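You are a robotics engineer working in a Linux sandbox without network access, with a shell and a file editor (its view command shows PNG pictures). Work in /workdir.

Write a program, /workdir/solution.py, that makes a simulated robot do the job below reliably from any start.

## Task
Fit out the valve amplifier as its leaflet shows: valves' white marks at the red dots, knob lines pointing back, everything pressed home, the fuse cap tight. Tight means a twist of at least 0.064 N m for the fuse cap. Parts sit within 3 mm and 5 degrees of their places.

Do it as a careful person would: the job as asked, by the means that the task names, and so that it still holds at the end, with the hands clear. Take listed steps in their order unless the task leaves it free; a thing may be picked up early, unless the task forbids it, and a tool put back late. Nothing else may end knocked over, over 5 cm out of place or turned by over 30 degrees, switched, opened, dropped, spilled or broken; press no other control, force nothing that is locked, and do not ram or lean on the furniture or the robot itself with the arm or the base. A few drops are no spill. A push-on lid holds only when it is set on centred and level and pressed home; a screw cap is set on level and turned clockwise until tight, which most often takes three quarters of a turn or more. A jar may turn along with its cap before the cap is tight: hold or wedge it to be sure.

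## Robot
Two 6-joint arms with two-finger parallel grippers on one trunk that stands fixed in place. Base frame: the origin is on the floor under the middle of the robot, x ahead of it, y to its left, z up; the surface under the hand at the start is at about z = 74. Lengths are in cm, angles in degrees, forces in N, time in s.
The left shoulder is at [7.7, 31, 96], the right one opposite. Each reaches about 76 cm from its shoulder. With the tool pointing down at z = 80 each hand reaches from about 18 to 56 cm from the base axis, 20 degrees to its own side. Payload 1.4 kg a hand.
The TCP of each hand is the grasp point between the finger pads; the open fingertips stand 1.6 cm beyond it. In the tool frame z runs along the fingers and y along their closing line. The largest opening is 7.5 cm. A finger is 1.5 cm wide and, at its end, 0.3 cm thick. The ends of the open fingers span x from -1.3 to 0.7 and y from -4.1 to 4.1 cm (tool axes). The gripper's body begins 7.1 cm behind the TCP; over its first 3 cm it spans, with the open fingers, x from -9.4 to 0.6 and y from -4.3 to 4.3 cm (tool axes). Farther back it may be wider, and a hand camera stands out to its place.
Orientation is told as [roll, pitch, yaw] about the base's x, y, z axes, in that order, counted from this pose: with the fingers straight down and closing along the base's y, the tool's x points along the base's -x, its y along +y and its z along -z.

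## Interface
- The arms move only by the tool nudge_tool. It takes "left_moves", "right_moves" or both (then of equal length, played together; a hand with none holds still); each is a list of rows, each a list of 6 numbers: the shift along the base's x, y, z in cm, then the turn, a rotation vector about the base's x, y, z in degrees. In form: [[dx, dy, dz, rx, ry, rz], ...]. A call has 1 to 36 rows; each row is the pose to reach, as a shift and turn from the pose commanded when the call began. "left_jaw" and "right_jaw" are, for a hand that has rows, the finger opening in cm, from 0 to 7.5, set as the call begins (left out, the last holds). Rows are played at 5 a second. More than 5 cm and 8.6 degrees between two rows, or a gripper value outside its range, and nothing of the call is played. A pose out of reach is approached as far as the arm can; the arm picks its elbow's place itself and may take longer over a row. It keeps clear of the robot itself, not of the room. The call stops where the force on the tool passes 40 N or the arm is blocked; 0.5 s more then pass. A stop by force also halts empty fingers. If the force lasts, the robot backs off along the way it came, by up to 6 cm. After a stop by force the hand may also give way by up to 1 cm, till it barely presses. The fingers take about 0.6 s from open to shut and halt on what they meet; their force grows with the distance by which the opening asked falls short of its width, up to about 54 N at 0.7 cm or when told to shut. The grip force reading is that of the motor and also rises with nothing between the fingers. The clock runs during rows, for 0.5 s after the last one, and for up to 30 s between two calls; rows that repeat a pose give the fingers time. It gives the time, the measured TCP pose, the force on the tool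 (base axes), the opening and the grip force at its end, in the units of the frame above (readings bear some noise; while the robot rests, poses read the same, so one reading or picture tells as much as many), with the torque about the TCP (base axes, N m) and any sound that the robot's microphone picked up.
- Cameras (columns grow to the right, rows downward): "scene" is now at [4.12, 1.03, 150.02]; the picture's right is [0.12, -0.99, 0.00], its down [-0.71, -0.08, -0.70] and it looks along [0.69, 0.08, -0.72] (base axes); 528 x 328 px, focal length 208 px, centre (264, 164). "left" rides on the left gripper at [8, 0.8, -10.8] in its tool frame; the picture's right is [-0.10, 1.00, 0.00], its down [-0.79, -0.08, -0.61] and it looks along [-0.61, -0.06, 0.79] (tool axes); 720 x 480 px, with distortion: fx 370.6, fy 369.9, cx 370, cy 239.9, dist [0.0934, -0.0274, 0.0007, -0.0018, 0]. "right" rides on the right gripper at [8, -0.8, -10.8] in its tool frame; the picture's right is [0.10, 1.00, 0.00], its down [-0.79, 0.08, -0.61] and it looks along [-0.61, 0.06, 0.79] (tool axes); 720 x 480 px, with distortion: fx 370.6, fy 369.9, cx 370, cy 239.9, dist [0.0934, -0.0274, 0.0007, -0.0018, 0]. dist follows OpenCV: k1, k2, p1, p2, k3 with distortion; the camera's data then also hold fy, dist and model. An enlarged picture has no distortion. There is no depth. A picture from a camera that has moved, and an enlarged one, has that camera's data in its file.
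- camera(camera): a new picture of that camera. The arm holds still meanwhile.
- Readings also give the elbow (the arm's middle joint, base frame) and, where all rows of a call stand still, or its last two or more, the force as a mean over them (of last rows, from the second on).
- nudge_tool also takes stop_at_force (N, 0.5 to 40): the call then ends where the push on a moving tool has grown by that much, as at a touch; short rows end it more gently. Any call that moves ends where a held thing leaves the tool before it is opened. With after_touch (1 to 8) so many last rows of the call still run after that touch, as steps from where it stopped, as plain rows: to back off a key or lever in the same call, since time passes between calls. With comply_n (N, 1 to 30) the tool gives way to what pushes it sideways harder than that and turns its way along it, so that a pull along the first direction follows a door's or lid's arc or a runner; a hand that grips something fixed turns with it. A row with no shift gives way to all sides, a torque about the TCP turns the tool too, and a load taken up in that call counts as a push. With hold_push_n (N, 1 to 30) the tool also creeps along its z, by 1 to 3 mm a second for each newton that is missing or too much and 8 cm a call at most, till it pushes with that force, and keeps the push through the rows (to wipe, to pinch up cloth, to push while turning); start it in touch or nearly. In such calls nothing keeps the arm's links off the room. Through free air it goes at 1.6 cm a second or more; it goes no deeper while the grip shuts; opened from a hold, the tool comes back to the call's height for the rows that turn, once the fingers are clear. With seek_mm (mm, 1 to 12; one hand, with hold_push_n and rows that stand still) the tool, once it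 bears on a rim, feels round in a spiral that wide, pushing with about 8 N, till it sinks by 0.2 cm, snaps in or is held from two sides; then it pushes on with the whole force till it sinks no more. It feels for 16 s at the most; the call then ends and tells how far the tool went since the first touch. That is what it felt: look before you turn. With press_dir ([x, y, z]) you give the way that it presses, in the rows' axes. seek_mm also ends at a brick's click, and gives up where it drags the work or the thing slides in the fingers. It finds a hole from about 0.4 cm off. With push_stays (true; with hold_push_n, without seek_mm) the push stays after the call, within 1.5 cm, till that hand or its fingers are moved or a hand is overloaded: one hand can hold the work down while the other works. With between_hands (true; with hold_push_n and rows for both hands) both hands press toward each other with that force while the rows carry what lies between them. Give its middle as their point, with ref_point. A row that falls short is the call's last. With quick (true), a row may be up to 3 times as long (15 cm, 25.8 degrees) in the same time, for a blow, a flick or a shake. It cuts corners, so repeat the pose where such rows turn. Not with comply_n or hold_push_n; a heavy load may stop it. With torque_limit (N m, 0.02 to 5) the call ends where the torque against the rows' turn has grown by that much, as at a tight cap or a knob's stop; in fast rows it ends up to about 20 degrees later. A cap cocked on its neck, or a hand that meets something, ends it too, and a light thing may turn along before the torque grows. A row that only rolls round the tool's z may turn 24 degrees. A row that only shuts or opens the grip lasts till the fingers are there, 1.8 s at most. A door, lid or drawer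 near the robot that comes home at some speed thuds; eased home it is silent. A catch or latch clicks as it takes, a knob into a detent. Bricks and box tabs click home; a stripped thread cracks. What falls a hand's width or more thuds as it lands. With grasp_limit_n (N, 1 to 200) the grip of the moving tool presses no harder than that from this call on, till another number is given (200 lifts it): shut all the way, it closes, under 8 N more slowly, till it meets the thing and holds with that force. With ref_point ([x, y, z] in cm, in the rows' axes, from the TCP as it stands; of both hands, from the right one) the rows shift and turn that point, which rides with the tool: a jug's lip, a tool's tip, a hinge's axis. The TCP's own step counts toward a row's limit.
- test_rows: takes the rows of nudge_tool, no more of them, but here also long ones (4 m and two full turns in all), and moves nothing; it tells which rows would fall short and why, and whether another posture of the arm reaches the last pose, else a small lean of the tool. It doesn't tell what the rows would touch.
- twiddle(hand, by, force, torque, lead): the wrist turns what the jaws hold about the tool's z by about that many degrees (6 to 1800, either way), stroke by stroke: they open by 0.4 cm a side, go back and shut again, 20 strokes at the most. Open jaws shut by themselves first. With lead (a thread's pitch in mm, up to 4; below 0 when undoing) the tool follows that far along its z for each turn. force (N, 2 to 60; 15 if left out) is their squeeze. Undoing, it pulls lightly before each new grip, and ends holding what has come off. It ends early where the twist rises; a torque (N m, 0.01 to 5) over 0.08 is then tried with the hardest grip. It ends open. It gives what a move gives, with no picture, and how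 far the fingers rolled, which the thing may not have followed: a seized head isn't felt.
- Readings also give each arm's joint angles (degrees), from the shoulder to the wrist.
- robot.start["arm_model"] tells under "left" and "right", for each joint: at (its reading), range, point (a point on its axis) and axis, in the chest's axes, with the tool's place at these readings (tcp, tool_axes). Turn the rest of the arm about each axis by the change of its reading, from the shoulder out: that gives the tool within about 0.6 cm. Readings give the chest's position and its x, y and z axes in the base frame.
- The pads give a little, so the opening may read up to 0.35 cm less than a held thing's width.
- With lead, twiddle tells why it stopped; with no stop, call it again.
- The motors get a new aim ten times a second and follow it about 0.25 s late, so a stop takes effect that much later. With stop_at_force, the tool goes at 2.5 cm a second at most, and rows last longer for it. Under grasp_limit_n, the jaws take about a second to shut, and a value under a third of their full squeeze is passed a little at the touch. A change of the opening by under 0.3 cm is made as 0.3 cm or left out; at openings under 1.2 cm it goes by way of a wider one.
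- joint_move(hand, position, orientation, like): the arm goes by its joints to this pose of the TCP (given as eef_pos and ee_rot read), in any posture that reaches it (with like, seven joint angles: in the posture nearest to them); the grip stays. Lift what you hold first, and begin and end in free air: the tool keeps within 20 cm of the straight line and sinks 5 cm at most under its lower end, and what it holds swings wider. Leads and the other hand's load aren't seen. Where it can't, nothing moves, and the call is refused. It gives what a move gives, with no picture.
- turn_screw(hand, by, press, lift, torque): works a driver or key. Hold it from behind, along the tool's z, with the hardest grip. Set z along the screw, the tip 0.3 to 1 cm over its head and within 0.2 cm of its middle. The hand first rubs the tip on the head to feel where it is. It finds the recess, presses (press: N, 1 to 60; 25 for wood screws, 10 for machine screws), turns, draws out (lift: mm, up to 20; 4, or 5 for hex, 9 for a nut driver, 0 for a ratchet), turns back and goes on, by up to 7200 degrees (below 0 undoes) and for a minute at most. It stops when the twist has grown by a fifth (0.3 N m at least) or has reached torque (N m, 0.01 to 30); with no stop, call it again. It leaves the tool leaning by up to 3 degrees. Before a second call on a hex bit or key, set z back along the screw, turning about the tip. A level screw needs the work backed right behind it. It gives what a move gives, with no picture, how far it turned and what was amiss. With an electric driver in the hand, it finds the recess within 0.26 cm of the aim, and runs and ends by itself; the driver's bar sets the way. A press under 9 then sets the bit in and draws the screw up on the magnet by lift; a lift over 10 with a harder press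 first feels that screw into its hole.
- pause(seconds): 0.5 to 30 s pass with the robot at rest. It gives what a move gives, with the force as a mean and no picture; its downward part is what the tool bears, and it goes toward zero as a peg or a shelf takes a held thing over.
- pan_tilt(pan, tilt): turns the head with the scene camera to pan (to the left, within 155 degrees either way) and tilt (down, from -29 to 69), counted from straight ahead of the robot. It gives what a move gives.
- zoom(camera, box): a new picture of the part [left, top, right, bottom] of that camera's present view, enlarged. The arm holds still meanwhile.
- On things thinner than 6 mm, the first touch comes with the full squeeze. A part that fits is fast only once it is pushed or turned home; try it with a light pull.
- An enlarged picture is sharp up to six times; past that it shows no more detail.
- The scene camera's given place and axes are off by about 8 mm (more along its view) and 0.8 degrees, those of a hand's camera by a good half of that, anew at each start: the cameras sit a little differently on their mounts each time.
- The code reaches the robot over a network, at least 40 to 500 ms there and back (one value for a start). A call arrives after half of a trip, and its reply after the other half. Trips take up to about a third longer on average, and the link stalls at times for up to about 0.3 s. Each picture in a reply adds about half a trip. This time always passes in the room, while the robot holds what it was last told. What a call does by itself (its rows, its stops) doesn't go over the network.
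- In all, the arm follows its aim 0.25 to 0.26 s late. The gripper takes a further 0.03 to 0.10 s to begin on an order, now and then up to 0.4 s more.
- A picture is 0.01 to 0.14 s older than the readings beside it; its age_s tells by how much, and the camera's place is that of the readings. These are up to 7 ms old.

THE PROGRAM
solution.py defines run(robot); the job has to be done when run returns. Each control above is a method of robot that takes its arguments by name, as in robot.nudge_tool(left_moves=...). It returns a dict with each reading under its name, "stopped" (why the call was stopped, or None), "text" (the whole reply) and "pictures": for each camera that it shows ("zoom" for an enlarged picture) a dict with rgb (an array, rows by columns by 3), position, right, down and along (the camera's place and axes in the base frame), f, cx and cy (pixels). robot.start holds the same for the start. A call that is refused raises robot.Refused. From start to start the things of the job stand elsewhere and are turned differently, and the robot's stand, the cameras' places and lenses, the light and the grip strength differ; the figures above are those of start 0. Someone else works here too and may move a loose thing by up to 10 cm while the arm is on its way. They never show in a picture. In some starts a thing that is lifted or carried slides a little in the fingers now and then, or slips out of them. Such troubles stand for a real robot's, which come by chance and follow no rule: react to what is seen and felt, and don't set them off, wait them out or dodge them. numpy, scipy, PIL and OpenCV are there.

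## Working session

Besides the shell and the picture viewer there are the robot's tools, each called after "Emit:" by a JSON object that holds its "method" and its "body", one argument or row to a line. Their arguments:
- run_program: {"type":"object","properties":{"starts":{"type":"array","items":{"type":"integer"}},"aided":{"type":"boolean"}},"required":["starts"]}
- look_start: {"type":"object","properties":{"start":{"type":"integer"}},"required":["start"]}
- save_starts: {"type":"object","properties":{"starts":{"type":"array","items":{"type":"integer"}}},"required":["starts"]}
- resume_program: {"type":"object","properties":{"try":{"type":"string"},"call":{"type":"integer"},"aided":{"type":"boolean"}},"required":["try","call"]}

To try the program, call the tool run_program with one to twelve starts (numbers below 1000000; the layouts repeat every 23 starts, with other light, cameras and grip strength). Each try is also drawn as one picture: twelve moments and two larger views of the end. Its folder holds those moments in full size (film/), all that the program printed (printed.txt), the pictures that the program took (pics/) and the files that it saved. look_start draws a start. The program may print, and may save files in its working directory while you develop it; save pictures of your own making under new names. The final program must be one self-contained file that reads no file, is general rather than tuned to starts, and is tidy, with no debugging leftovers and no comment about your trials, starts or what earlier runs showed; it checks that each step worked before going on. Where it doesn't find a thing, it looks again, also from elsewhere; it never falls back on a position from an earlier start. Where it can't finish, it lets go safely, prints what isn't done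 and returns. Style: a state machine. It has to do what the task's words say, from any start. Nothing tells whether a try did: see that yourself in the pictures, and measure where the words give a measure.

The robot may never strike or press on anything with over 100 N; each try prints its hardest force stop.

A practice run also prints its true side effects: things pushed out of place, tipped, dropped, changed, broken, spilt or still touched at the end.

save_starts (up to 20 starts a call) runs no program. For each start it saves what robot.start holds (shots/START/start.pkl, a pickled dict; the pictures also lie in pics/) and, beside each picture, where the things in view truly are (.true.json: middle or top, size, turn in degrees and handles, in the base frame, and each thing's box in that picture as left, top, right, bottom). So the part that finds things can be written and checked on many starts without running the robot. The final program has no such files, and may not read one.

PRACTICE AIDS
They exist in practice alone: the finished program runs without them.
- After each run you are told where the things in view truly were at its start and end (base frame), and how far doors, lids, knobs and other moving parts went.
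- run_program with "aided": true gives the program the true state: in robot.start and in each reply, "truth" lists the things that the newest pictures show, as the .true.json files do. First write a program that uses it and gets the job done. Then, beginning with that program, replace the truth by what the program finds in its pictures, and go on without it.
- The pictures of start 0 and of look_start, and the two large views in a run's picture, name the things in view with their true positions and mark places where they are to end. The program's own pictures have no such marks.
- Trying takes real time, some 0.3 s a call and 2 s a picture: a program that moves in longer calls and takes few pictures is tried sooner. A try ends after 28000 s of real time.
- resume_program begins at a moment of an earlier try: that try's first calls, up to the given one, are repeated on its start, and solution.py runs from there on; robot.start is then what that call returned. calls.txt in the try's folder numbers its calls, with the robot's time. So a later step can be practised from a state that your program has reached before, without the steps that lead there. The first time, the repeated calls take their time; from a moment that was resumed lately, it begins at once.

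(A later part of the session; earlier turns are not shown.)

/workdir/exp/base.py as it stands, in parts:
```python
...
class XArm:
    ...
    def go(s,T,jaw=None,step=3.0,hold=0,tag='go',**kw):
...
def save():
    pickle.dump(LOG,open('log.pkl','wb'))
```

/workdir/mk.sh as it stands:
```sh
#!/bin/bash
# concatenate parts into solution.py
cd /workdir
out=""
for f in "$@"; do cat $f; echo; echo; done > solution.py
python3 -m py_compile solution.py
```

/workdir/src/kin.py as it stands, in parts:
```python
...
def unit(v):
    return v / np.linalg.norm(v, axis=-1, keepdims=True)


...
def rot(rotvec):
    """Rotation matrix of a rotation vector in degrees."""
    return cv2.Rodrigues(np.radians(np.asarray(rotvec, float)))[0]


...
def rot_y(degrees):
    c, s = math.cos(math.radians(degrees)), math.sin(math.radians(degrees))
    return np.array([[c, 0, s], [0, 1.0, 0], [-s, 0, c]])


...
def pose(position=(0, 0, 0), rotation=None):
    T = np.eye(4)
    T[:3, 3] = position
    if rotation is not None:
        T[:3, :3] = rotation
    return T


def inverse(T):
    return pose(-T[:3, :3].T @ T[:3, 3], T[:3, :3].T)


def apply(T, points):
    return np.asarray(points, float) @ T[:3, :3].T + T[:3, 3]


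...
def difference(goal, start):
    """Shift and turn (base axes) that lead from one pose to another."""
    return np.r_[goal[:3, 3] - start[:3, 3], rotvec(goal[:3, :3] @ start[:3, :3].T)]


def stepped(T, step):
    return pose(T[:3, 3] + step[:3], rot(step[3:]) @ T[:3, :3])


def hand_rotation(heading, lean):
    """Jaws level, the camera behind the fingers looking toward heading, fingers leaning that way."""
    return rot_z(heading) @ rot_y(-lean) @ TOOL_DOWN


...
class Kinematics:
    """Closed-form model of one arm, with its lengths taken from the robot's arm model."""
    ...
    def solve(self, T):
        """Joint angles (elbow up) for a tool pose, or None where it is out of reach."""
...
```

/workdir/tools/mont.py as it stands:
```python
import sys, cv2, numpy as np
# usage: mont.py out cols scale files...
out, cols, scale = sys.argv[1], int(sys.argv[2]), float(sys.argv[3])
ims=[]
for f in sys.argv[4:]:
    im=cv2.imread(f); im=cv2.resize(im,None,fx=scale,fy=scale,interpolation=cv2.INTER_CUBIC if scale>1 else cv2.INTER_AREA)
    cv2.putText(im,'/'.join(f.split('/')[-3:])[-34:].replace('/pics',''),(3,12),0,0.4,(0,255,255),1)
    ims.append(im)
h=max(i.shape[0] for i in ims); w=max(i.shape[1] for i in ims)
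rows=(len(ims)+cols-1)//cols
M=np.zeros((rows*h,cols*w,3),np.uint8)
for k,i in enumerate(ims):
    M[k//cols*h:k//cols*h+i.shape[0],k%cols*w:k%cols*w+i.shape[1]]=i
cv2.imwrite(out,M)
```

View /workdir/view/a.png

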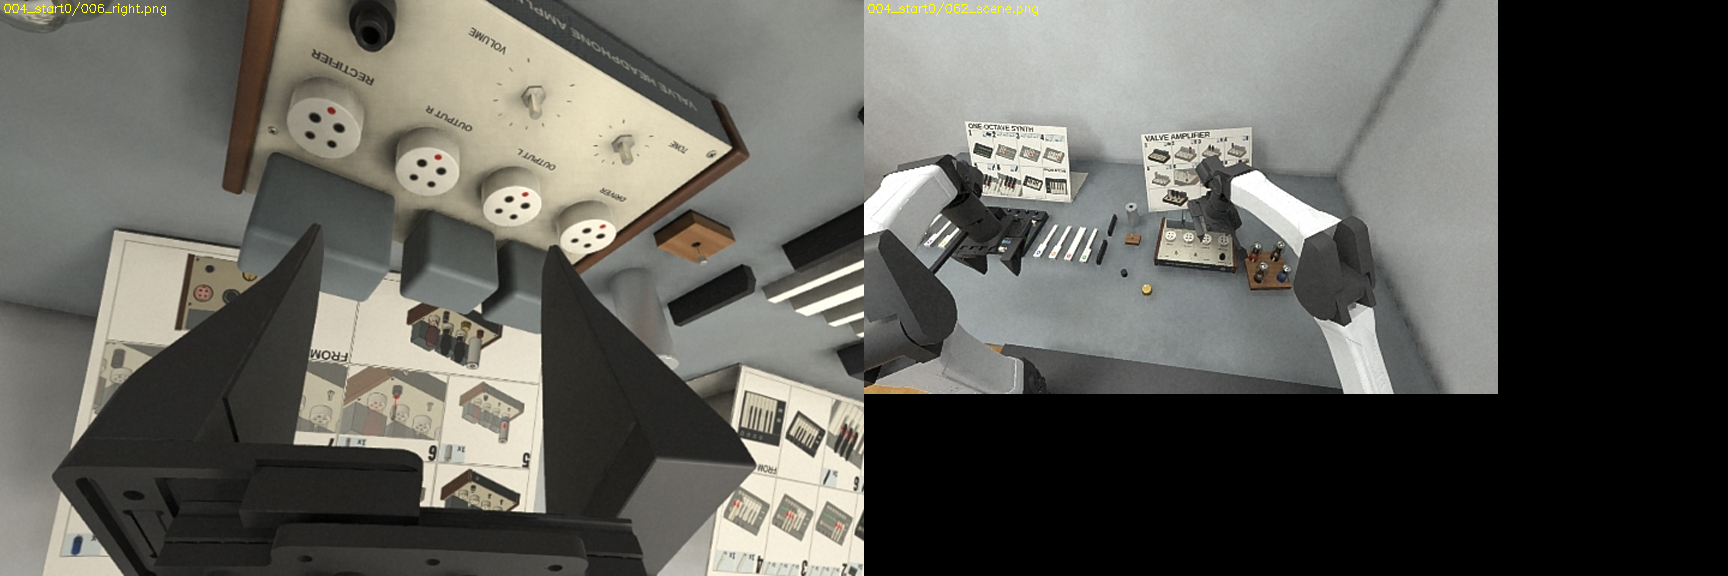

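```bash
cd /workdir; cat >> exp/base.py <<'EOF'
def project(p,P):
    d=np.asarray(P,float)-p['position']
    x,y,z=d@p['right'],d@p['down'],d@p['along']
    return np.stack([p['cx']+p['f']*x/z,p['cy']+p.get('fy',p['f'])*y/z],-1),z
def zoom_at(robot,name,p,P,half):
    (u,v),z=project(p,P); h=half*p['f']/z
    H,W=p['rgb'].shape[:2]; w=h*W/H
    u=np.clip(u,w,W-w); v=np.clip(v,h,H-h)
    return robot.zoom(camera=name,box=[float(u-w),float(v-h),float(u+w),float(v+h)])['pictures']['zoom']
def view_pose(P,heading,lean,dist,up=12):
    R=hand_rotation(heading,lean)
    d=R@(rot_y(up)@np.array([-0.61,0,0.79]))
    cam=np.asarray(P,float)-d*dist
    return pose(cam-R@np.array([8,0,-10.8]),R)
EOF
cat > exp/e2.py <<'EOF'
def run(robot):
    R=XArm(robot,'right'); L=XArm(robot,'left')
    def look(A,T,pts=()):
        print(A.k.solve(T))
        A.go(T,hold=2)
        p=robot.camera(camera=A.h)['pictures'][A.h]
        for P,half in pts: zoom_at(robot,A.h,p,P,half)
    R.go(pose([30,-35,95],hand_rotation(0,10)))
    look(R,view_pose([48,-21,80],-10,20,24,-14),[([48,-21,80],8)])
    look(R,view_pose([48,-21,80],40,40,26,-14),[([48,-21,80],8)])
    R.go(pose([45,-25,95],hand_rotation(0,20)))
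    look(R,view_pose([57.2,-35.2,75],-10,20,17,-10),[([57.2,-35.2,75],2)])
    R.go(pose([45,-25,96],hand_rotation(0,20)))
    look(R,view_pose([52,1,79],30,15,24,-16),[([53,-4,80],4),([49,4,80],4),([49,-6,80],3)])
    look(R,view_pose([52,1,79],0,30,22,-16))
    look(R,view_pose([52,1,79],60,30,22,-16))
    look(R,view_pose([49,4,79.5],20,40,16,-14),[([49,3,80],3)])
    R.go(pose([35,-10,98],hand_rotation(20,20)))
    R.go(pose([27,-42,98],hand_rotation(0,0)))
    L.go(pose([35,30,95],hand_rotation(0,10)))
    look(L,view_pose([54.7,24.8,76],0,30,19,-10),[([54.7,24.8,76],2.5)])
    look(L,view_pose([41.5,24.3,75],0,10,18,-10),[([41.5,24.3,75],2)])
    look(L,view_pose([36.9,15.9,75],-20,10,18,-10),[([36.9,15.9,75],2)])
    L.go(pose([40,15,95],hand_rotation(-20,10)))
    look(L,view_pose([52,3,79],-30,15,24,-16),[([53,7,80],4),([49,5,80],4)])
    look(L,view_pose([52,3,79],-70,25,22,-16),[([49,5,80],4)])
    L.go(pose([45,15,97],hand_rotation(-20,20)))
    look(L,view_pose([62.6,26.3,80],0,30,24,-14),[([62.6,26.3,79],6)])
    save()
EOF
./mk.sh src/kin.py exp/base.py exp/e2.py; python3 - <<'EOF'
exec(open('/workdir/solution.py').read())
for a in [([48,-21,80],-10,20,24,-14),([48,-21,80],40,40,26,-14),([57.2,-35.2,75],-10,20,17,-10),([52,1,79],30,15,24,-16),([52,1,79],0,30,22,-16),([52,1,79],60,30,22,-16),([49,4,79.5],20,40,16,-14),([54.7,24.8,76],0,30,19,-10),([41.5,24.3,75],0,10,18,-10),([52,3,79],-30,15,24,-16),([52,3,79],-70,25,22,-16),([62.6,26.3,80],0,30,24,-14)]:
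    T=view_pose(*a); print(T[:3,3], apply(T,[8,0,-10.8]))
EOF
```

```text
[ 36.65 -19.    80.12] [ 25.61 -17.05  87.53]
[ 38.14 -29.27  76.11] [ 28.13 -37.67  79.24]
[ 52.78 -34.42  74.03] [ 41.74 -32.47  81.45]
[41.79 -4.9  79.35] [ 32.68 -10.16  87.71]
[42.5   1.   76.07] [30.18  1.   81.42]
[47.25 -7.22 76.07] [ 41.09 -17.9   81.42]
[46.28  3.01 75.9 ] [34.   -1.46 79.03]
[48.5 24.8 74.7] [36.17 24.8  80.05]
[36.07 24.3  75.36] [26.32 24.3  84.61]
[41.79  8.9  79.35] [32.68 14.16 87.71]
[48.68 12.13 76.91] [44.64 23.23 83.31]
[51.23 26.3  78.12] [38.9  26.3  83.47]
```

```bash
cd /workdir; sed -i -E 's/,-(14|16|10)\),/,\1),/; s/,-16\)\)/,16))/' exp/e2.py; sed -i 's/\[48,-21,80\],-10,20,24,14/[48,-21,80],-10,20,26,18/; s/\[48,-21,80\],40,40,26,14/[48,-21,80],40,35,24,22/; s/20,40,16,14/20,30,16,20/' exp/e2.py; ./mk.sh src/kin.py exp/base.py exp/e2.py; python3 - <<'EOF'
import re
exec(open('/workdir/solution.py').read())
m=pickle.load(open('/workdir/shots/0/start.pkl','rb'))['arm_model']
for h,a in re.findall(r'look\((.),view_pose(\(.*?\))',open('/workdir/exp/e2.py').read()):
    k=Kinematics(m['left' if h=='L' else 'right'],np.array([0,0,96.]))
    T=view_pose(*eval(a)); print(a,T[:3,3], apply(T,[8,0,-10.8]),k.solve(T))
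EOF
```

```text
([48,-21,80],-10,20,26,18) [ 42.73 -20.07  92.56] [ 31.68 -18.12  99.97] [16.17 16.61 97.61 47.69 98.67 24.78]
([48,-21,80],40,35,24,22) [ 43.57 -24.72  90.92] [ 33.81 -32.91  95.18] [  2.54   8.18 115.52  27.23  69.58 -32.11]
([57.2,-35.2,75],-10,20,17,10) [ 55.89 -34.97  79.01] [ 44.85 -33.02  86.43] [-5.55 51.44 74.11 34.51 91.52  4.18]
([52,1,79],30,15,24,16) [48.72 -0.89 89.85] [39.61 -6.15 98.21] [34.27 61.04 30.32 73.68 91.1   4.13]
([52,1,79],0,30,22,16) [47.1   1.   87.26] [34.77  1.   92.62] [ 40.27  43.5   70.59  42.14 108.86  36.27]
([52,1,79],60,30,22,16) [49.55 -3.24 87.26] [ 43.39 -13.92  92.62] [ 28.96  40.94  75.3   37.44  75.06 -27.53]
([49,4,79.5],20,30,16,20) [49.49  4.18 84.9 ] [37.91 -0.04 90.25] [39.74 51.6  62.21 37.67 99.72 17.26]
([54.7,24.8,76],0,30,19,10) [51.   24.8  80.79] [38.68 24.8  86.14] [  7.32  33.04 105.33  11.83  93.65   6.35]
([41.5,24.3,75],0,10,18,10) [40.27 24.3  79.97] [30.52 24.3  89.22] [  9.07  28.29 111.54  30.29  91.57   8.93]
([36.9,15.9,75],-20,10,18,10) [35.75 16.32 79.97] [26.58 19.66 89.22] [ 24.5   24.77 117.13  28.13  90.78   4.43]
([52,3,79],-30,15,24,16) [48.72  4.89 89.85] [39.61 10.15 98.21] [30.44 50.61 49.88 64.51 90.11  0.43]
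([52,3,79],-70,25,22,16) [50.58  6.91 87.66] [46.54 18.01 94.07] [ 24.93  44.98  65.76  51.04  72.59 -42.26]
([62.6,26.3,80],0,30,24,14) [55.63 26.3  88.84] [43.3  26.3  94.19] [ 4.69 34.76 82.41 32.92 92.34  4.06]
```

```bash
cd /workdir; sed -i 's/-10,20,17,10/-10,20,18,14/; s/20,30,16,20/20,30,17,22/; s/0,30,24,14/0,30,25,16/' exp/e2.py; sed -i 's/        print(A.k.solve(T))//' exp/e2.py; echo '    print("\n"*400)' >> exp/e2.py;  ./mk.sh src/kin.py exp/base.py exp/e2.py
```

```text
(no output)
```

Emit:
{"method": "run_program", "body": {
  "starts": [0]
}}

```text
start 0: the program ran to its end; ended at 66 s after 48 calls; force stops 0; side effects: none; picture: runs/005_start0/film.png
truly, at the start (base frame, cm): small driver valve middle [44.7, -25.1, 79.0], turned -37.0 degrees; black output valve middle [43.7, -18.0, 79.9], turned -52.0 degrees; black output valve middle [51.8, -24.2, 79.9], turned -122.0 degrees; red rectifier valve middle [50.8, -17.0, 79.6], turned -102.0 degrees; valve shield middle [62.6, 26.3, 78.8], turned -112.0 degrees; fuse cap middle [41.5, 24.3, 75.1], turned -111.0 degrees; large knob middle [36.9, 15.9, 74.9], turned -51.0 degrees; small knob middle [57.2, -35.2, 74.9], turned -96.0 degrees; black key middle [48.2, 34.0, 75.3], turned -89.0 degrees; white high c key middle [50.7, 44.4, 74.8], turned -91.0 degrees; white d key middle [50.7, 49.8, 74.8], turned -92.0 degrees; white f key middle [50.7, 39.0, 74.8], turned -91.0 degrees; white a key middle [50.7, 55.2, 74.8], turned -92.0 degrees; black key middle [60.0, 34.0, 75.3], turned -88.0 degrees; fuse block middle [54.7, 24.8, 74.8], turned -90.0 degrees; valve block middle [47.8, -21.1, 75.0], turned -82.0 degrees
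truly, at the end (base frame, cm): small driver valve middle [44.7, -25.1, 79.0], turned -37.0 degrees; black output valve middle [43.7, -18.0, 79.9], turned -52.0 degrees; black output valve middle [51.8, -24.2, 79.9], turned -122.0 degrees; red rectifier valve middle [50.8, -17.0, 79.6], turned -102.0 degrees; valve shield middle [62.6, 26.3, 78.8], turned -112.0 degrees; fuse cap middle [41.5, 24.3, 75.1], turned -111.0 degrees; large knob middle [36.9, 15.9, 74.9], turned -51.0 degrees; small knob middle [57.2, -35.2, 74.9], turned -96.0 degrees; fuse block middle [54.7, 24.8, 74.8], turned -90.0 degrees; black key middle [60.0, 34.0, 75.3], turned -88.0 degrees; black key middle [48.2, 34.0, 75.3], turned -89.0 degrees; white f key middle [50.7, 39.0, 74.8], turned -91.0 degrees; white high c key middle [50.7, 44.4, 74.8], turned -91.0 degrees; valve amplifier middle [54.0, 2.0, 79.7], turned -90.0 degrees; white d key middle [50.7, 49.8, 74.8], turned -92.0 degrees; white a key middle [50.7, 55.2, 74.8], turned -92.0 degrees
5] dq=[-0.2  -0.6   0.12 -0.04 -0.31 -0.35] F=[-3.1, -3.3, 0.4] M=[0.02, 0.0, 0.03] o=7.49 g=0.0  []
go       t=35.2 r p=[35.44 -9.75 97.92] err=[ 0.44  0.25 -0.08  0.03 -0.63 -0.17] dq=[ 0.09  0.62 -0.46 -0.68  0.41  0.14] F=[1.5, 3.7, 0.6] M=[0.04, -0.05, 0.01] o=7.49 g=0.1  []
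go       t=38.3 r p=[ 27.02 -41.87  97.91] err=[ 0.02  0.13 -0.09  0.4  -0.3  -0.1 ] dq=[-0.05 -0.16  0.32 -0.26 -0.49  0.05] F=[-2.5, 2.0, -1.8] M=[-0.02, -0.06, -0.03] o=7.49 g=0.1  []
go       t=40.4 l p=[35.02 30.06 95.29] err=[ 0.02  0.06  0.29 -0.2  -0.1  -0.03] dq=[-0.22 -0.12 -0.54  0.55 -0.24 -0.22] F=[-2.6, 0.7, 0.0] M=[0.01, 0.0, -0.05] o=7.49 g=0.1  []
go       t=43.3 l p=[50.69 25.06 80.98] err=[-0.31  0.26  0.19  0.    0.4  -0.2 ] dq=[-0.35 -0.64  0.4   0.61 -0.31 -0.45] F=[-2.8, 0.9, 0.1] M=[-0.01, 0.03, -0.02] o=7.49 g=0.0  []
go       t=46.4 l p=[40.44 24.45 79.57] err=[ 0.17  0.15 -0.4   0.3  -0.   -0.25] dq=[-0.13  0.8  -0.17 -0.6   0.22 -0.42] F=[3.4, 0.2, -0.5] M=[0.03, -0.01, -0.03] o=7.49 g=0.2  []
go       t=49.5 l p=[35.6  16.34 79.68] err=[-0.15  0.02 -0.29  0.3   0.53  0.22] dq=[ 0.09  0.61 -0.1   0.1   0.1   0.29] F=[2.6, -1.4, -1.2] M=[-0.02, 0.0, 0.03] o=7.49 g=0.1  []
go       t=52.7 l p=[39.82 15.03 95.28] err=[-0.18  0.03  0.28 -0.04 -0.41  0.12] dq=[ 0.12 -0.82  0.5  -0.07  0.16  0.21] F=[-3.7, 0.1, -0.9] M=[0.01, -0.06, 0.06] o=7.49 g=0.0  []
go       t=55.0 l p=[48.69  5.27 90.28] err=[-0.03  0.38  0.43 -0.11 -0.4   0.73] dq=[-0.32 -1.32  1.43 -0.51  0.2   0.36] F=[-3.4, 2.3, -0.2] M=[0.02, -0.03, 0.01] o=7.49 g=0.1  []
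go       t=59.0 l p=[50.44  6.79 87.16] err=[-0.14 -0.12 -0.5   0.34  0.8   0.41] dq=[ 0.2   0.85 -0.47  0.31  0.16  0.62] F=[2.6, -1.4, -0.1] M=[0.07, 0.04, 0.03] o=7.49 g=0.0  []
go       t=62.5 l p=[45.14 14.61 96.74] err=[ 0.14 -0.39 -0.26 -0.25 -0.12 -0.57] dq=[ 0.34  0.43  0.02 -0.65 -0.25 -0.15] F=[4.7, -1.7, 1.1] M=[-0.03, -0.03, 0.0] o=7.49 g=0.1  []
go       t=65.0 l p=[54.92 26.16 90.38] err=[-0.43 -0.14  0.26  0.18  0.4  -0.5 ] dq=[ 0.23 -0.74  0.44  0.7  -0.01 -0.31] F=[-2.7, 0.0, 0.4] M=[0.0, 0.02, -0.02] o=7.49 g=0.0  []
```

```bash
cd /workdir; d=$(ls -d runs/*|tail -1); echo $d; ls $d/pics/*.png | xargs -n1 basename | tr '\n' ' '; python3 tools/mont.py view/a.png 3 0.85 $(ls $d/pics/*.png | tail -n +4 | head -12)
```

```text
runs/005_start0
000_left.png 000_right.png 000_scene.png 003_right.png 004_zoom.png 007_right.png 008_zoom.png 012_right.png 013_zoom.png 017_right.png 018_zoom.png 019_zoom.png 020_zoom.png 023_right.png 025_right.png 028_right.png 029_zoom.png 035_left.png 037_zoom.png 039_left.png 040_zoom.png 043_left.png 044_zoom.png 048_left.png 049_zoom.png 050_zoom.png 052_left.png 053_zoom.png 057_left.png 058_zoom.png 
```

View /workdir/view/a.png

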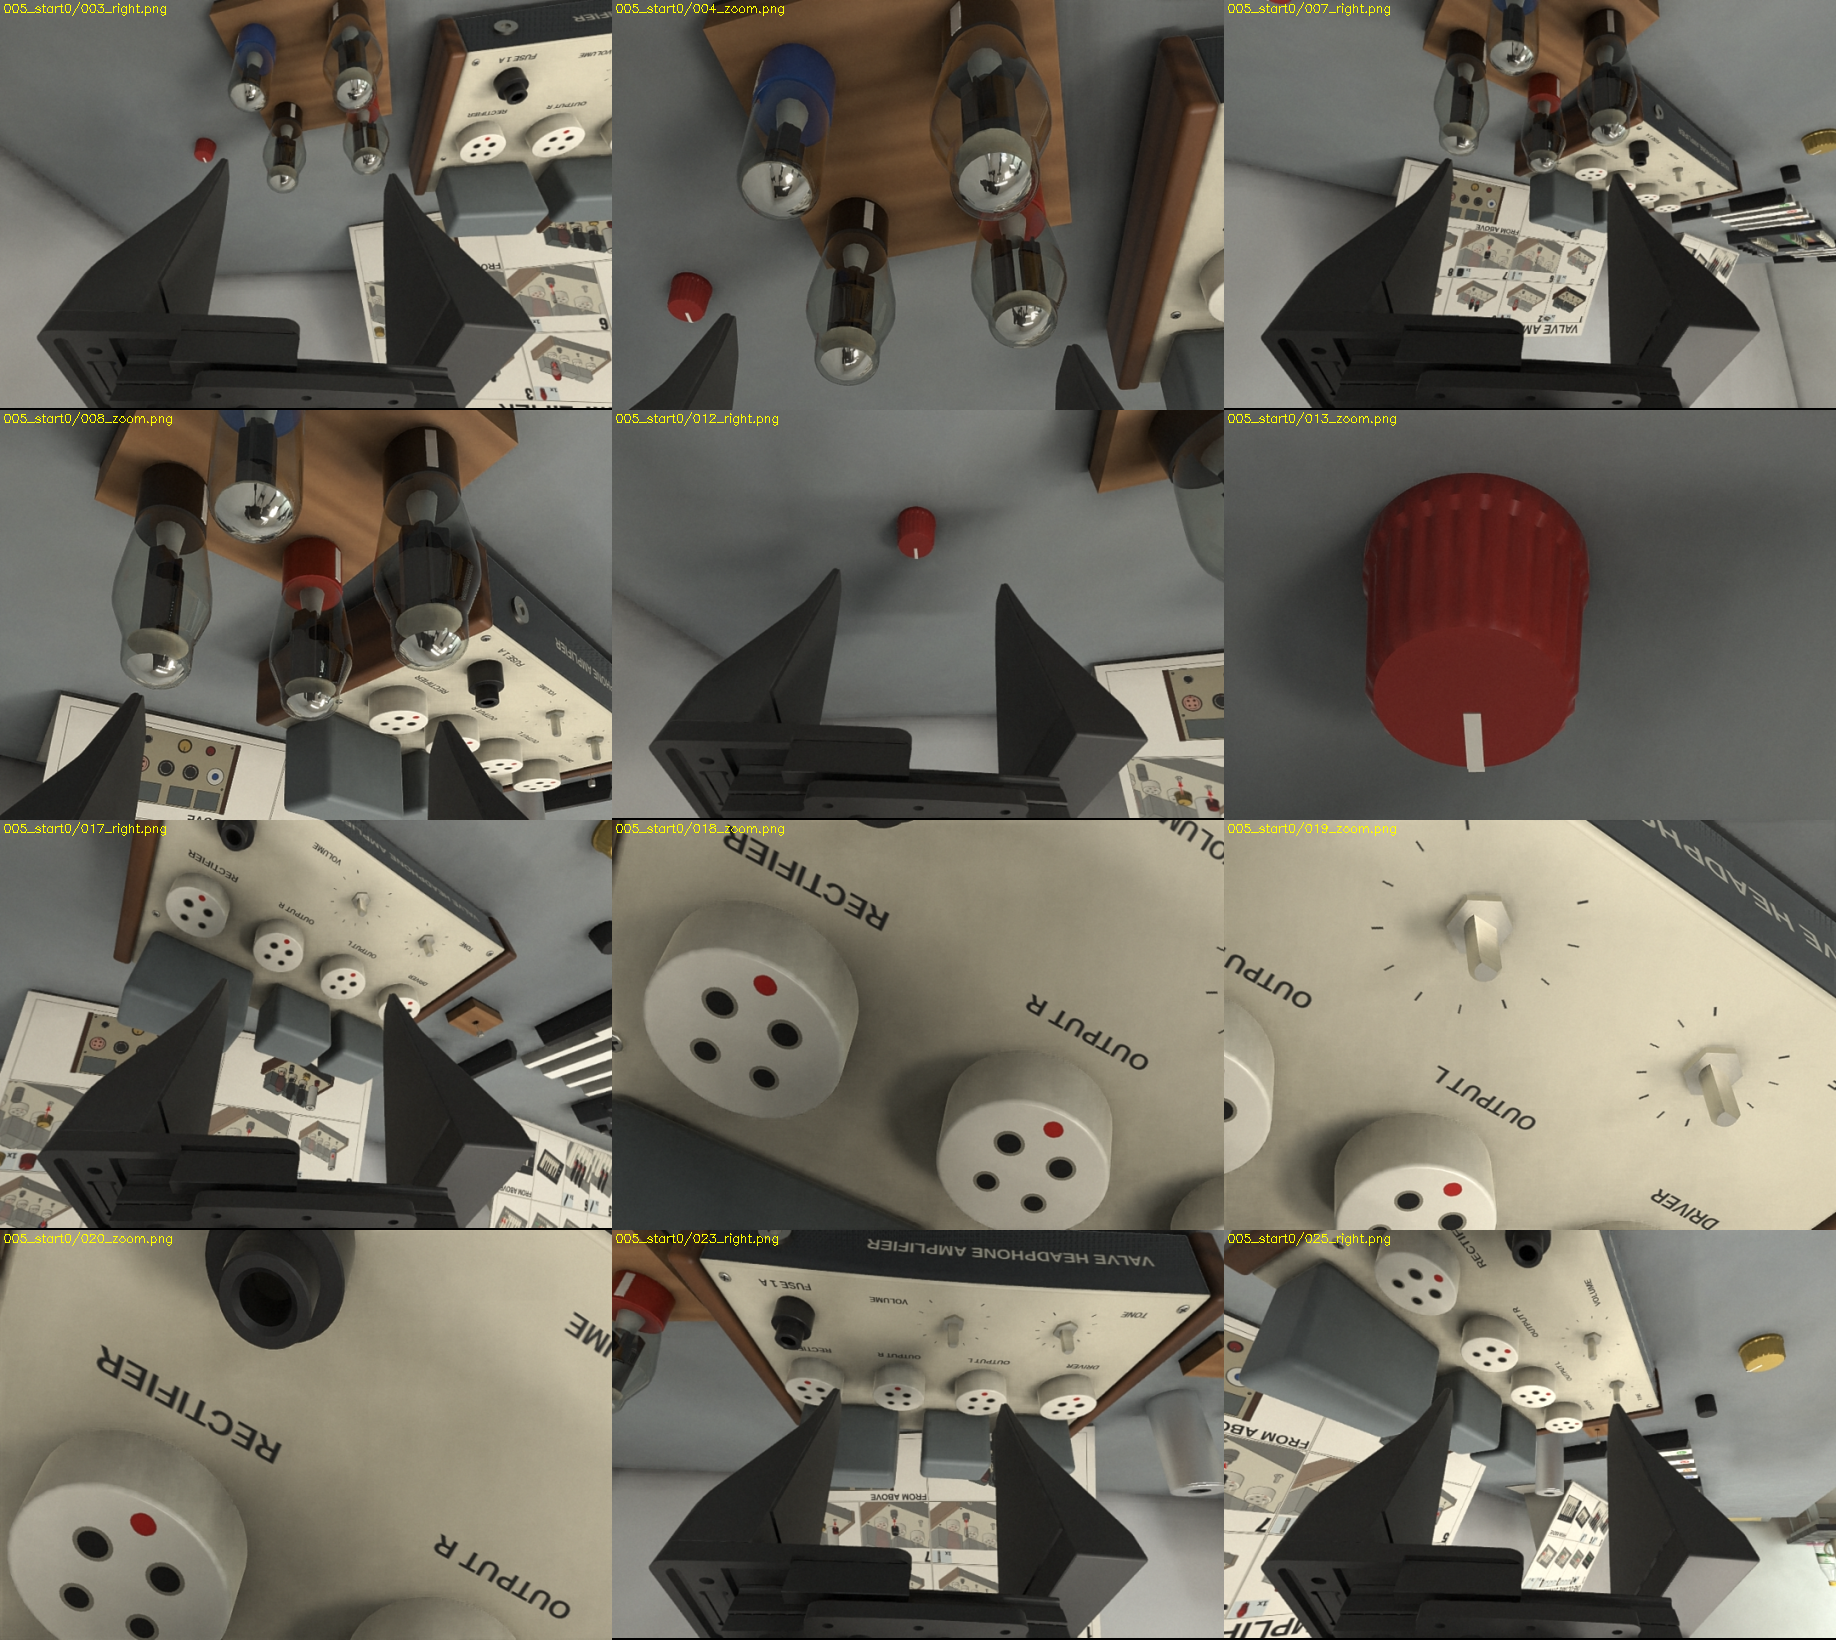

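```bash
cd /workdir; P=runs/005_start0/pics; python3 tools/mont.py view/a.png 3 0.85 $P/{028_right,029_zoom,037_zoom,040_zoom,044_zoom,048_left,053_zoom,057_left,058_zoom}.png
```

```text
(no output)
```

View /workdir/view/a.png

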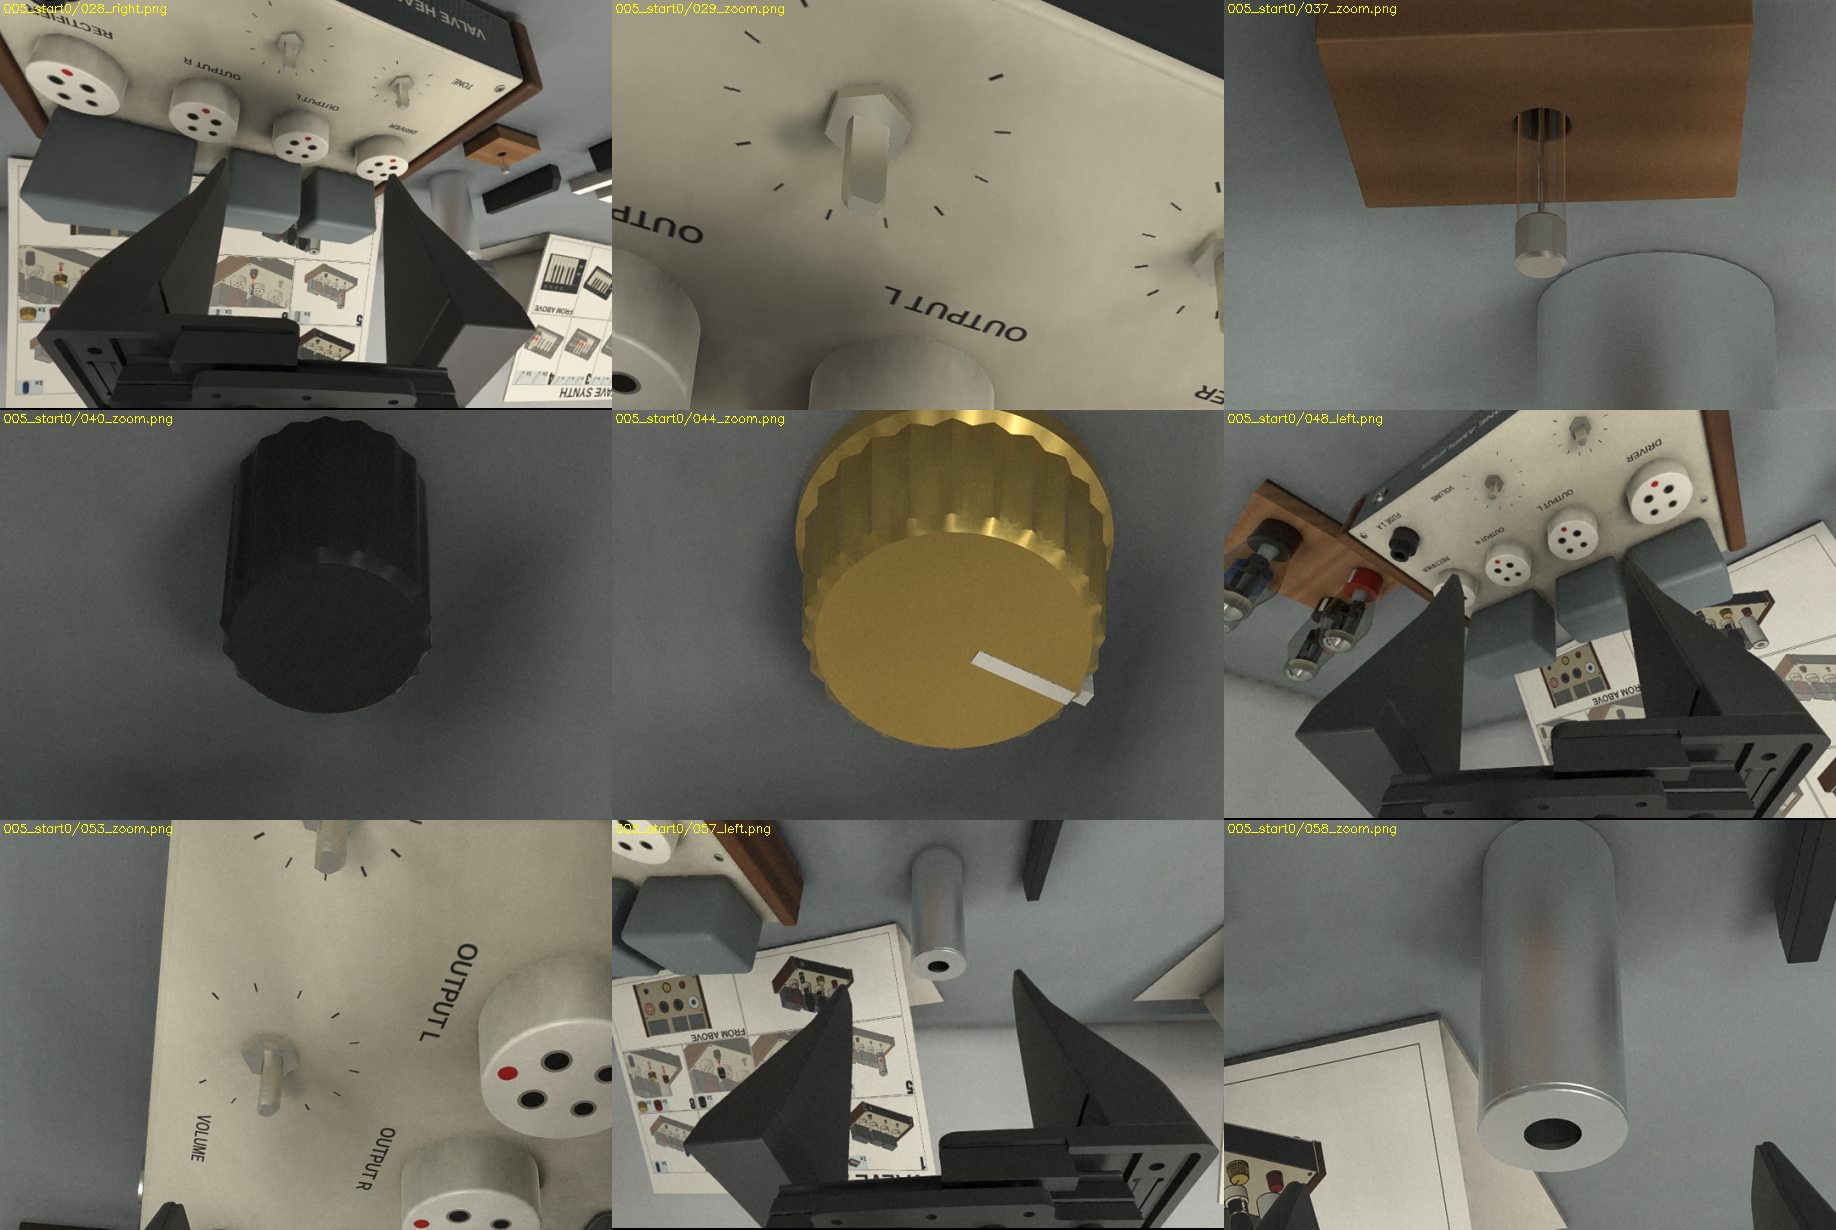

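```bash
cd /workdir; cat > tools/common.py <<'EOF'
import sys,json,glob,pickle,os
sys.path.insert(0,'/workdir/src')
from kin import *
np.set_printoptions(precision=3,suppress=True,linewidth=200)
def load(f):
    f=f.replace('.png','')
    d=json.load(open(f+'.json')); d['rgb']=cv2.imread(f+'.png')[...,::-1].copy()
    for k in ('position','right','down','along'): d[k]=np.array(d[k])
    return d
def campose(p):
    R=np.array([p['right'],p['down'],p['along']]).T
    u,_,vt=np.linalg.svd(R); return pose(p['position'],u@vt)
def proj(p,T,P):
    c=apply(inverse(T),P); x,y=c[...,0]/c[...,2],c[...,1]/c[...,2]
    if p.get('dist') is not None:
        k1,k2,p1,p2,k3=p['dist']; r=x*x+y*y; g=1+k1*r+k2*r*r+k3*r**3
        x,y=x*g+2*p1*x*y+p2*(r+2*x*x), y*g+p1*(r+2*y*y)+2*p2*x*y
    return np.stack([p['cx']+p['f']*x-0.5,p['cy']+p.get('fy',p['f'])*y-0.5],-1)
def ray(p,T,uv):
    K=np.array([[p['f'],0,p['cx']-.5],[0,p.get('fy',p['f']),p['cy']-.5],[0,0,1]])
    n=cv2.undistortPoints(np.array(uv,float).reshape(-1,1,2),K,np.array(p.get('dist') or [0]*5,float)).reshape(-1,2)
    return unit(np.c_[n,np.ones(len(n))])@T[:3,:3].T
def onplane(p,T,uv,z):
    d=ray(p,T,uv); return T[:3,3]+d*((z-T[2,3])/d[:,2:3])
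def ortho(p,T,z,x0,x1,y0,y1,s):
    X,Y=np.meshgrid(np.arange(x1,x0,-1/s),np.arange(y1,y0,-1/s),indexing='ij')
    uv=proj(p,T,np.stack([X,Y,X*0+z],-1)).astype(np.float32)
    return cv2.remap(p['rgb'],uv[...,0],uv[...,1],cv2.INTER_CUBIC)
def show(name,im): cv2.imwrite('/workdir/view/'+name+'.png',np.ascontiguousarray(im[...,::-1]) if im.ndim==3 else im)
def blobs(p):
    im=p['rgb'].astype(np.float32); g=cv2.GaussianBlur(im.mean(2),(0,0),0.6)
    k=int(p['f']/14)|1
    bg=cv2.morphologyEx(g,cv2.MORPH_CLOSE,cv2.getStructuringElement(2,(k,k)))
    dark=1-g/bg
    n,lab,st,cen=cv2.connectedComponentsWithStats(((dark>0.3)&(bg>90)).astype(np.uint8))
    out=[]
    for i in range(1,n):
        x,y,w,h,a=st[i]
        if a<3 or x<2 or y<2 or x+w>g.shape[1]-2 or y+h>g.shape[0]-2: continue
        sl=np.s_[y-2:y+h+2,x-2:x+w+2]
        m=cv2.dilate((lab[sl]==i).astype(np.uint8),np.ones((3,3)))>0
        W=np.clip(dark[sl],0,0.5)*m; yy,xx=np.mgrid[sl]
        c=np.array([(W*xx).sum(),(W*yy).sum()])/W.sum()
        col=im[lab==i].mean(0)
        out.append((c[0],c[1],a,col[0]>1.7*col[1],a/(w*h)))
    return np.array(out)
EOF
cat > /tmp/t.py <<'EOF'
import sys; sys.path.insert(0,'/workdir/tools')
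from common import *
p=load('/workdir/runs/001_start0/pics/006_zoom'); T=campose(p)
b=blobs(p)
P=onplane(p,T,b[:,:2],80.0)
for q,x in zip(P,b):
    if 53<q[0]<58 and x[2]>8: print(q,x)
show('a',np.vstack([ortho(p,T,z,44,64,-13,17,30) for z in (78.5,)]))
EOF
python3 /tmp/t.py
```

```text
[57.838  5.736 80.   ] [ 224.849  105.371 4868.       0.       0.427]
[57.465 21.773 80.   ] [ 49.416  92.278 268.      0.      0.493]
[54.628 12.357 80.   ] [146.537 127.196  12.      0.      1.   ]
[53.6  10.79 80.  ] [162.359 138.375  19.      0.      0.792]
[53.607  9.669 80.   ] [175.062 139.541  19.      0.      0.95 ]
[53.65   4.614 80.   ] [232.663 144.696  22.      0.      0.733]
[53.655  3.489 80.   ] [245.554 145.892  23.      0.      0.767]
[53.689 -1.261 80.   ] [300.27  150.845  21.      0.      0.7  ]
[54.742 -9.777 80.   ] [399.318 150.332  13.      0.      0.65 ]
[53.694 -2.389 80.   ] [313.332 152.064  24.      0.      0.8  ]
[53.728 -7.143 80.   ] [368.667 157.08   22.      0.      0.733]
[53.73  -8.275 80.   ] [381.919 158.331  20.      0.      0.8  ]
```

View /workdir/view/a.png

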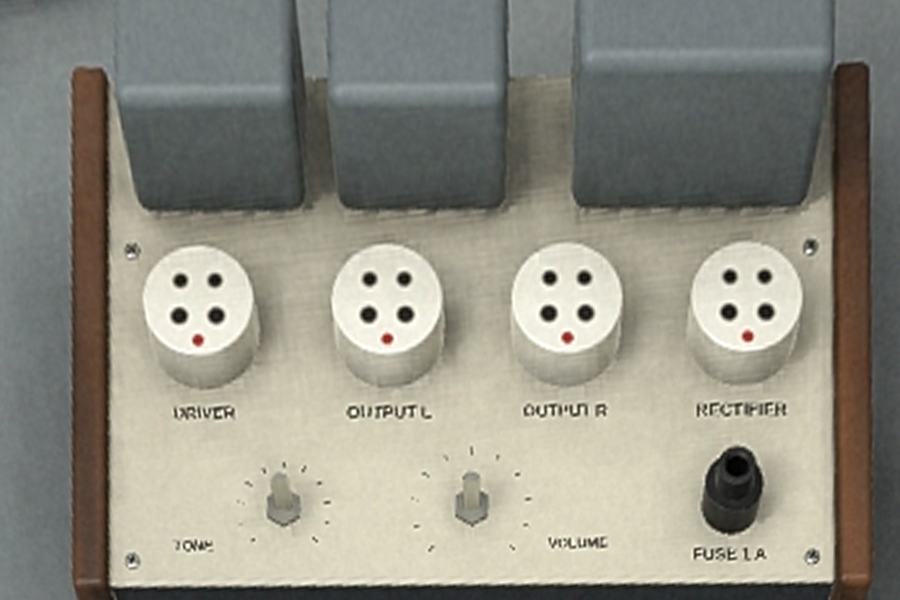

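```bash
cd /workdir; cat > tools/ba.py <<'EOF'
import sys; sys.path.insert(0,'/workdir/tools')
from common import *
from scipy.spatial import cKDTree
names='y0 y1 y2 y3 sx sz bx by ax ay dx pz d0x d0y d1x d1y r0 r1 step'.split()
g0=np.array([8.9,2.75,-3.1,-9.0,-0.5,80.0,-0.6,0.6,0.55,0.57,-1.3,78.2,-6.0,6.2,-6.0,0,1.5,1.9,27])
def model(g):
    y0,y1,y2,y3,sx,sz,bx,by,ax,ay,dx,pz,d0x,d0y,d1x,d1y,r0,r1,st=g
    P=[]
    for y in (y0,y1,y2,y3):
        P+=[(sx+bx,y+by,sz),(sx+bx,y-by,sz),(sx+ax,y+ay,sz),(sx+ax,y-ay,sz),(sx+dx,y,sz)]
    for x,y,r in ((d0x,d0y,r0),(d1x,d1y,r1)):
        for k in range(-5,6): P.append((x+r*np.cos(np.radians(k*st)),y+r*np.sin(np.radians(k*st)),pz))
    return np.array(P)+[54,2,0]
groups={}
for f in sorted(glob.glob('/workdir/runs/005_start0/pics/*.png'))+['/workdir/runs/004_start0/pics/006_right.png','/workdir/runs/001_start0/pics/006_zoom.png']:
    n=int(os.path.basename(f)[:3])
    if '005_' in f and not (17<=n<=29 or 48<=n<=53): continue
    p=load(f); p['name']=f[-30:]; p['b']=blobs(p); groups.setdefault(tuple(p['position']),[]).append(p)
G=list(groups.values()); Ts=[]
P=model(g0)
for ps in G:
    p=ps[0]; T0=campose(p); tree=cKDTree(p['b'][:,:2]); best=(-1,None)
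    sc=p['f']/np.linalg.norm(T0[:3,3]-[54,2,80])
    for a in np.arange(-6,6,.4 if sc>14 else .1):
        for b in np.arange(-6,6,.4 if sc>14 else .1):
            if sc<14 and max(abs(a),abs(b))>2: continue
            T=T0@pose([0,0,0],rot([a,b,0]))
            d,_=tree.query(proj(p,T,P[:20])); s=np.exp(-(d/sc/0.25)**2).sum()
            if s>best[0]: best=(s,T)
    Ts.append(best[1])
g=g0.copy()
for it,tol in enumerate([.4,.3,.3,.3,.2,.15,.1,.06]):
    obs=[]
    for gi,ps in enumerate(G):
        for p in ps:
            P=model(g); uv=proj(p,Ts[gi],P); sc=p['f']/np.linalg.norm(Ts[gi][:3,3]-P,axis=1)
            d,j=cKDTree(p['b'][:,:2]).query(uv); ok=d/sc<tol
            if it<2: ok[20:]=False
            obs.append((gi,p,np.where(ok)[0],p['b'][j[ok],:2]))
    def res(x):
        gg=x[:len(g)]; P=model(gg); r=[(gg-g0)*0.01,[(gg[0]-gg[3]-17.9)*100,(gg[4]+.5)*100,(gg[5]-80)*100,gg[15]*100]]
        TT=[stepped(T,x[len(g)+6*i:][:6]) for i,T in enumerate(Ts)]
        for gi,p,i,uv in obs: r.append((proj(p,TT[gi],P[i])-uv).ravel())
        for T,ps in zip(TT,G): r.append(difference(T,campose(ps[0]))*0.03)
        return np.concatenate(r)
    s=optimize.least_squares(res,np.r_[g,np.zeros(6*len(G))],loss='soft_l1',f_scale=0.5)
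    g=s.x[:len(g)]; Ts=[stepped(T,s.x[len(g)+6*i:][:6]) for i,T in enumerate(Ts)]
print(dict(zip(names,g.round(3).tolist())))
for gi,p,i,uv in obs:
    e=proj(p,Ts[gi],model(g)[i])-uv; print(p['name'],len(i),e.mean(0),e.std(0))
for T,ps in zip(Ts,G):
    T0=campose(ps[0]); tcp=np.array([0,-0.3,13.4])
    print(ps[0]['name'],difference(T,T0),apply(T,tcp)-apply(T0,tcp))
pickle.dump((G,Ts,g),open('/tmp/ba.pkl','wb'))
EOF
python3 tools/ba.py
```

```text
{'y0': 8.776, 'y1': 2.589, 'y2': -3.182, 'y3': -9.124, 'sx': -0.5, 'sz': 80.0, 'bx': -0.54, 'by': 0.558, 'ax': 0.533, 'ay': 0.577, 'dx': -1.272, 'pz': 78.299, 'd0x': -6.995, 'd0y': 6.32, 'd1x': -7.275, 'd1y': 0.0, 'r0': 1.411, 'r1': 1.887, 'step': 26.61}
/005_start0/pics/017_right.png 3 [0.472 0.5  ] [0.441 0.262]
s/005_start0/pics/018_zoom.png 3 [-0.115 -0.528] [0.311 1.049]
s/005_start0/pics/019_zoom.png 6 [ 0.063 -0.322] [0.387 0.904]
s/005_start0/pics/020_zoom.png 4 [ 0.    -0.088] [0.087 0.578]
/005_start0/pics/023_right.png 12 [ 0.053 -0.   ] [0.434 0.058]
/005_start0/pics/025_right.png 15 [-0.022 -0.004] [0.333 0.237]
/005_start0/pics/028_right.png 7 [-0.115 -0.066] [0.384 0.283]
s/005_start0/pics/029_zoom.png 2 [0.04  0.055] [0.038 0.098]
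s/005_start0/pics/048_left.png 3 [ 0.009 -0.111] [0.029 0.088]
s/005_start0/pics/049_zoom.png 2 [-0.004  0.046] [0.008 0.002]
s/005_start0/pics/050_zoom.png 6 [0.425 0.199] [1.231 0.718]
s/005_start0/pics/052_left.png 7 [0.057 0.004] [0.68  0.192]
s/005_start0/pics/053_zoom.png 8 [-0.034 -0.062] [0.446 0.483]
/004_start0/pics/006_right.png 5 [-0.022  0.006] [0.381 0.28 ]
s/001_start0/pics/006_zoom.png 16 [-0.007  0.   ] [0.369 0.058]
/005_start0/pics/017_right.png [ -2.32   -0.625  -2.073   0.745 -10.69   -2.398] [-0.715 -0.933 -0.202]
s/005_start0/pics/020_zoom.png [-0.895 -1.646 -0.753  2.314 -7.702 -1.619] [ 0.279 -1.609  0.749]
/005_start0/pics/023_right.png [-0.107  0.495  0.034  0.44   3.54  -2.789] [-0.451 -0.043 -0.702]
/005_start0/pics/025_right.png [-0.051 -0.055 -1.676  1.601  3.211 -0.652] [-0.217  0.028 -1.673]
/005_start0/pics/028_right.png [-2.1   -0.536 -4.08   0.028 -9.679  0.493] [-1.418 -0.433 -2.113]
s/005_start0/pics/048_left.png [ -4.153  -1.899  -3.66    3.519 -12.406   1.579] [-2.392 -1.175 -1.891]
s/005_start0/pics/050_zoom.png [ 2.778  0.324  0.027 -2.251  8.636 -1.551] [ 1.288 -0.239 -0.949]
s/005_start0/pics/052_left.png [ 0.982  0.213 -1.333 -2.838  2.569 -2.326] [ 0.233 -0.219 -0.896]
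s/005_start0/pics/053_zoom.png [-0.338 -0.652 -2.499 -4.442  0.99   0.334] [-0.378 -1.109 -1.667]
/004_start0/pics/006_right.png [-1.452 -1.134 -2.325  0.547 -4.491  1.39 ] [-1.051 -0.826 -1.488]
s/001_start0/pics/006_zoom.png [ 8.797  1.989  4.752 -0.636  6.475 -0.768] [7.687 1.759 3.732]
```

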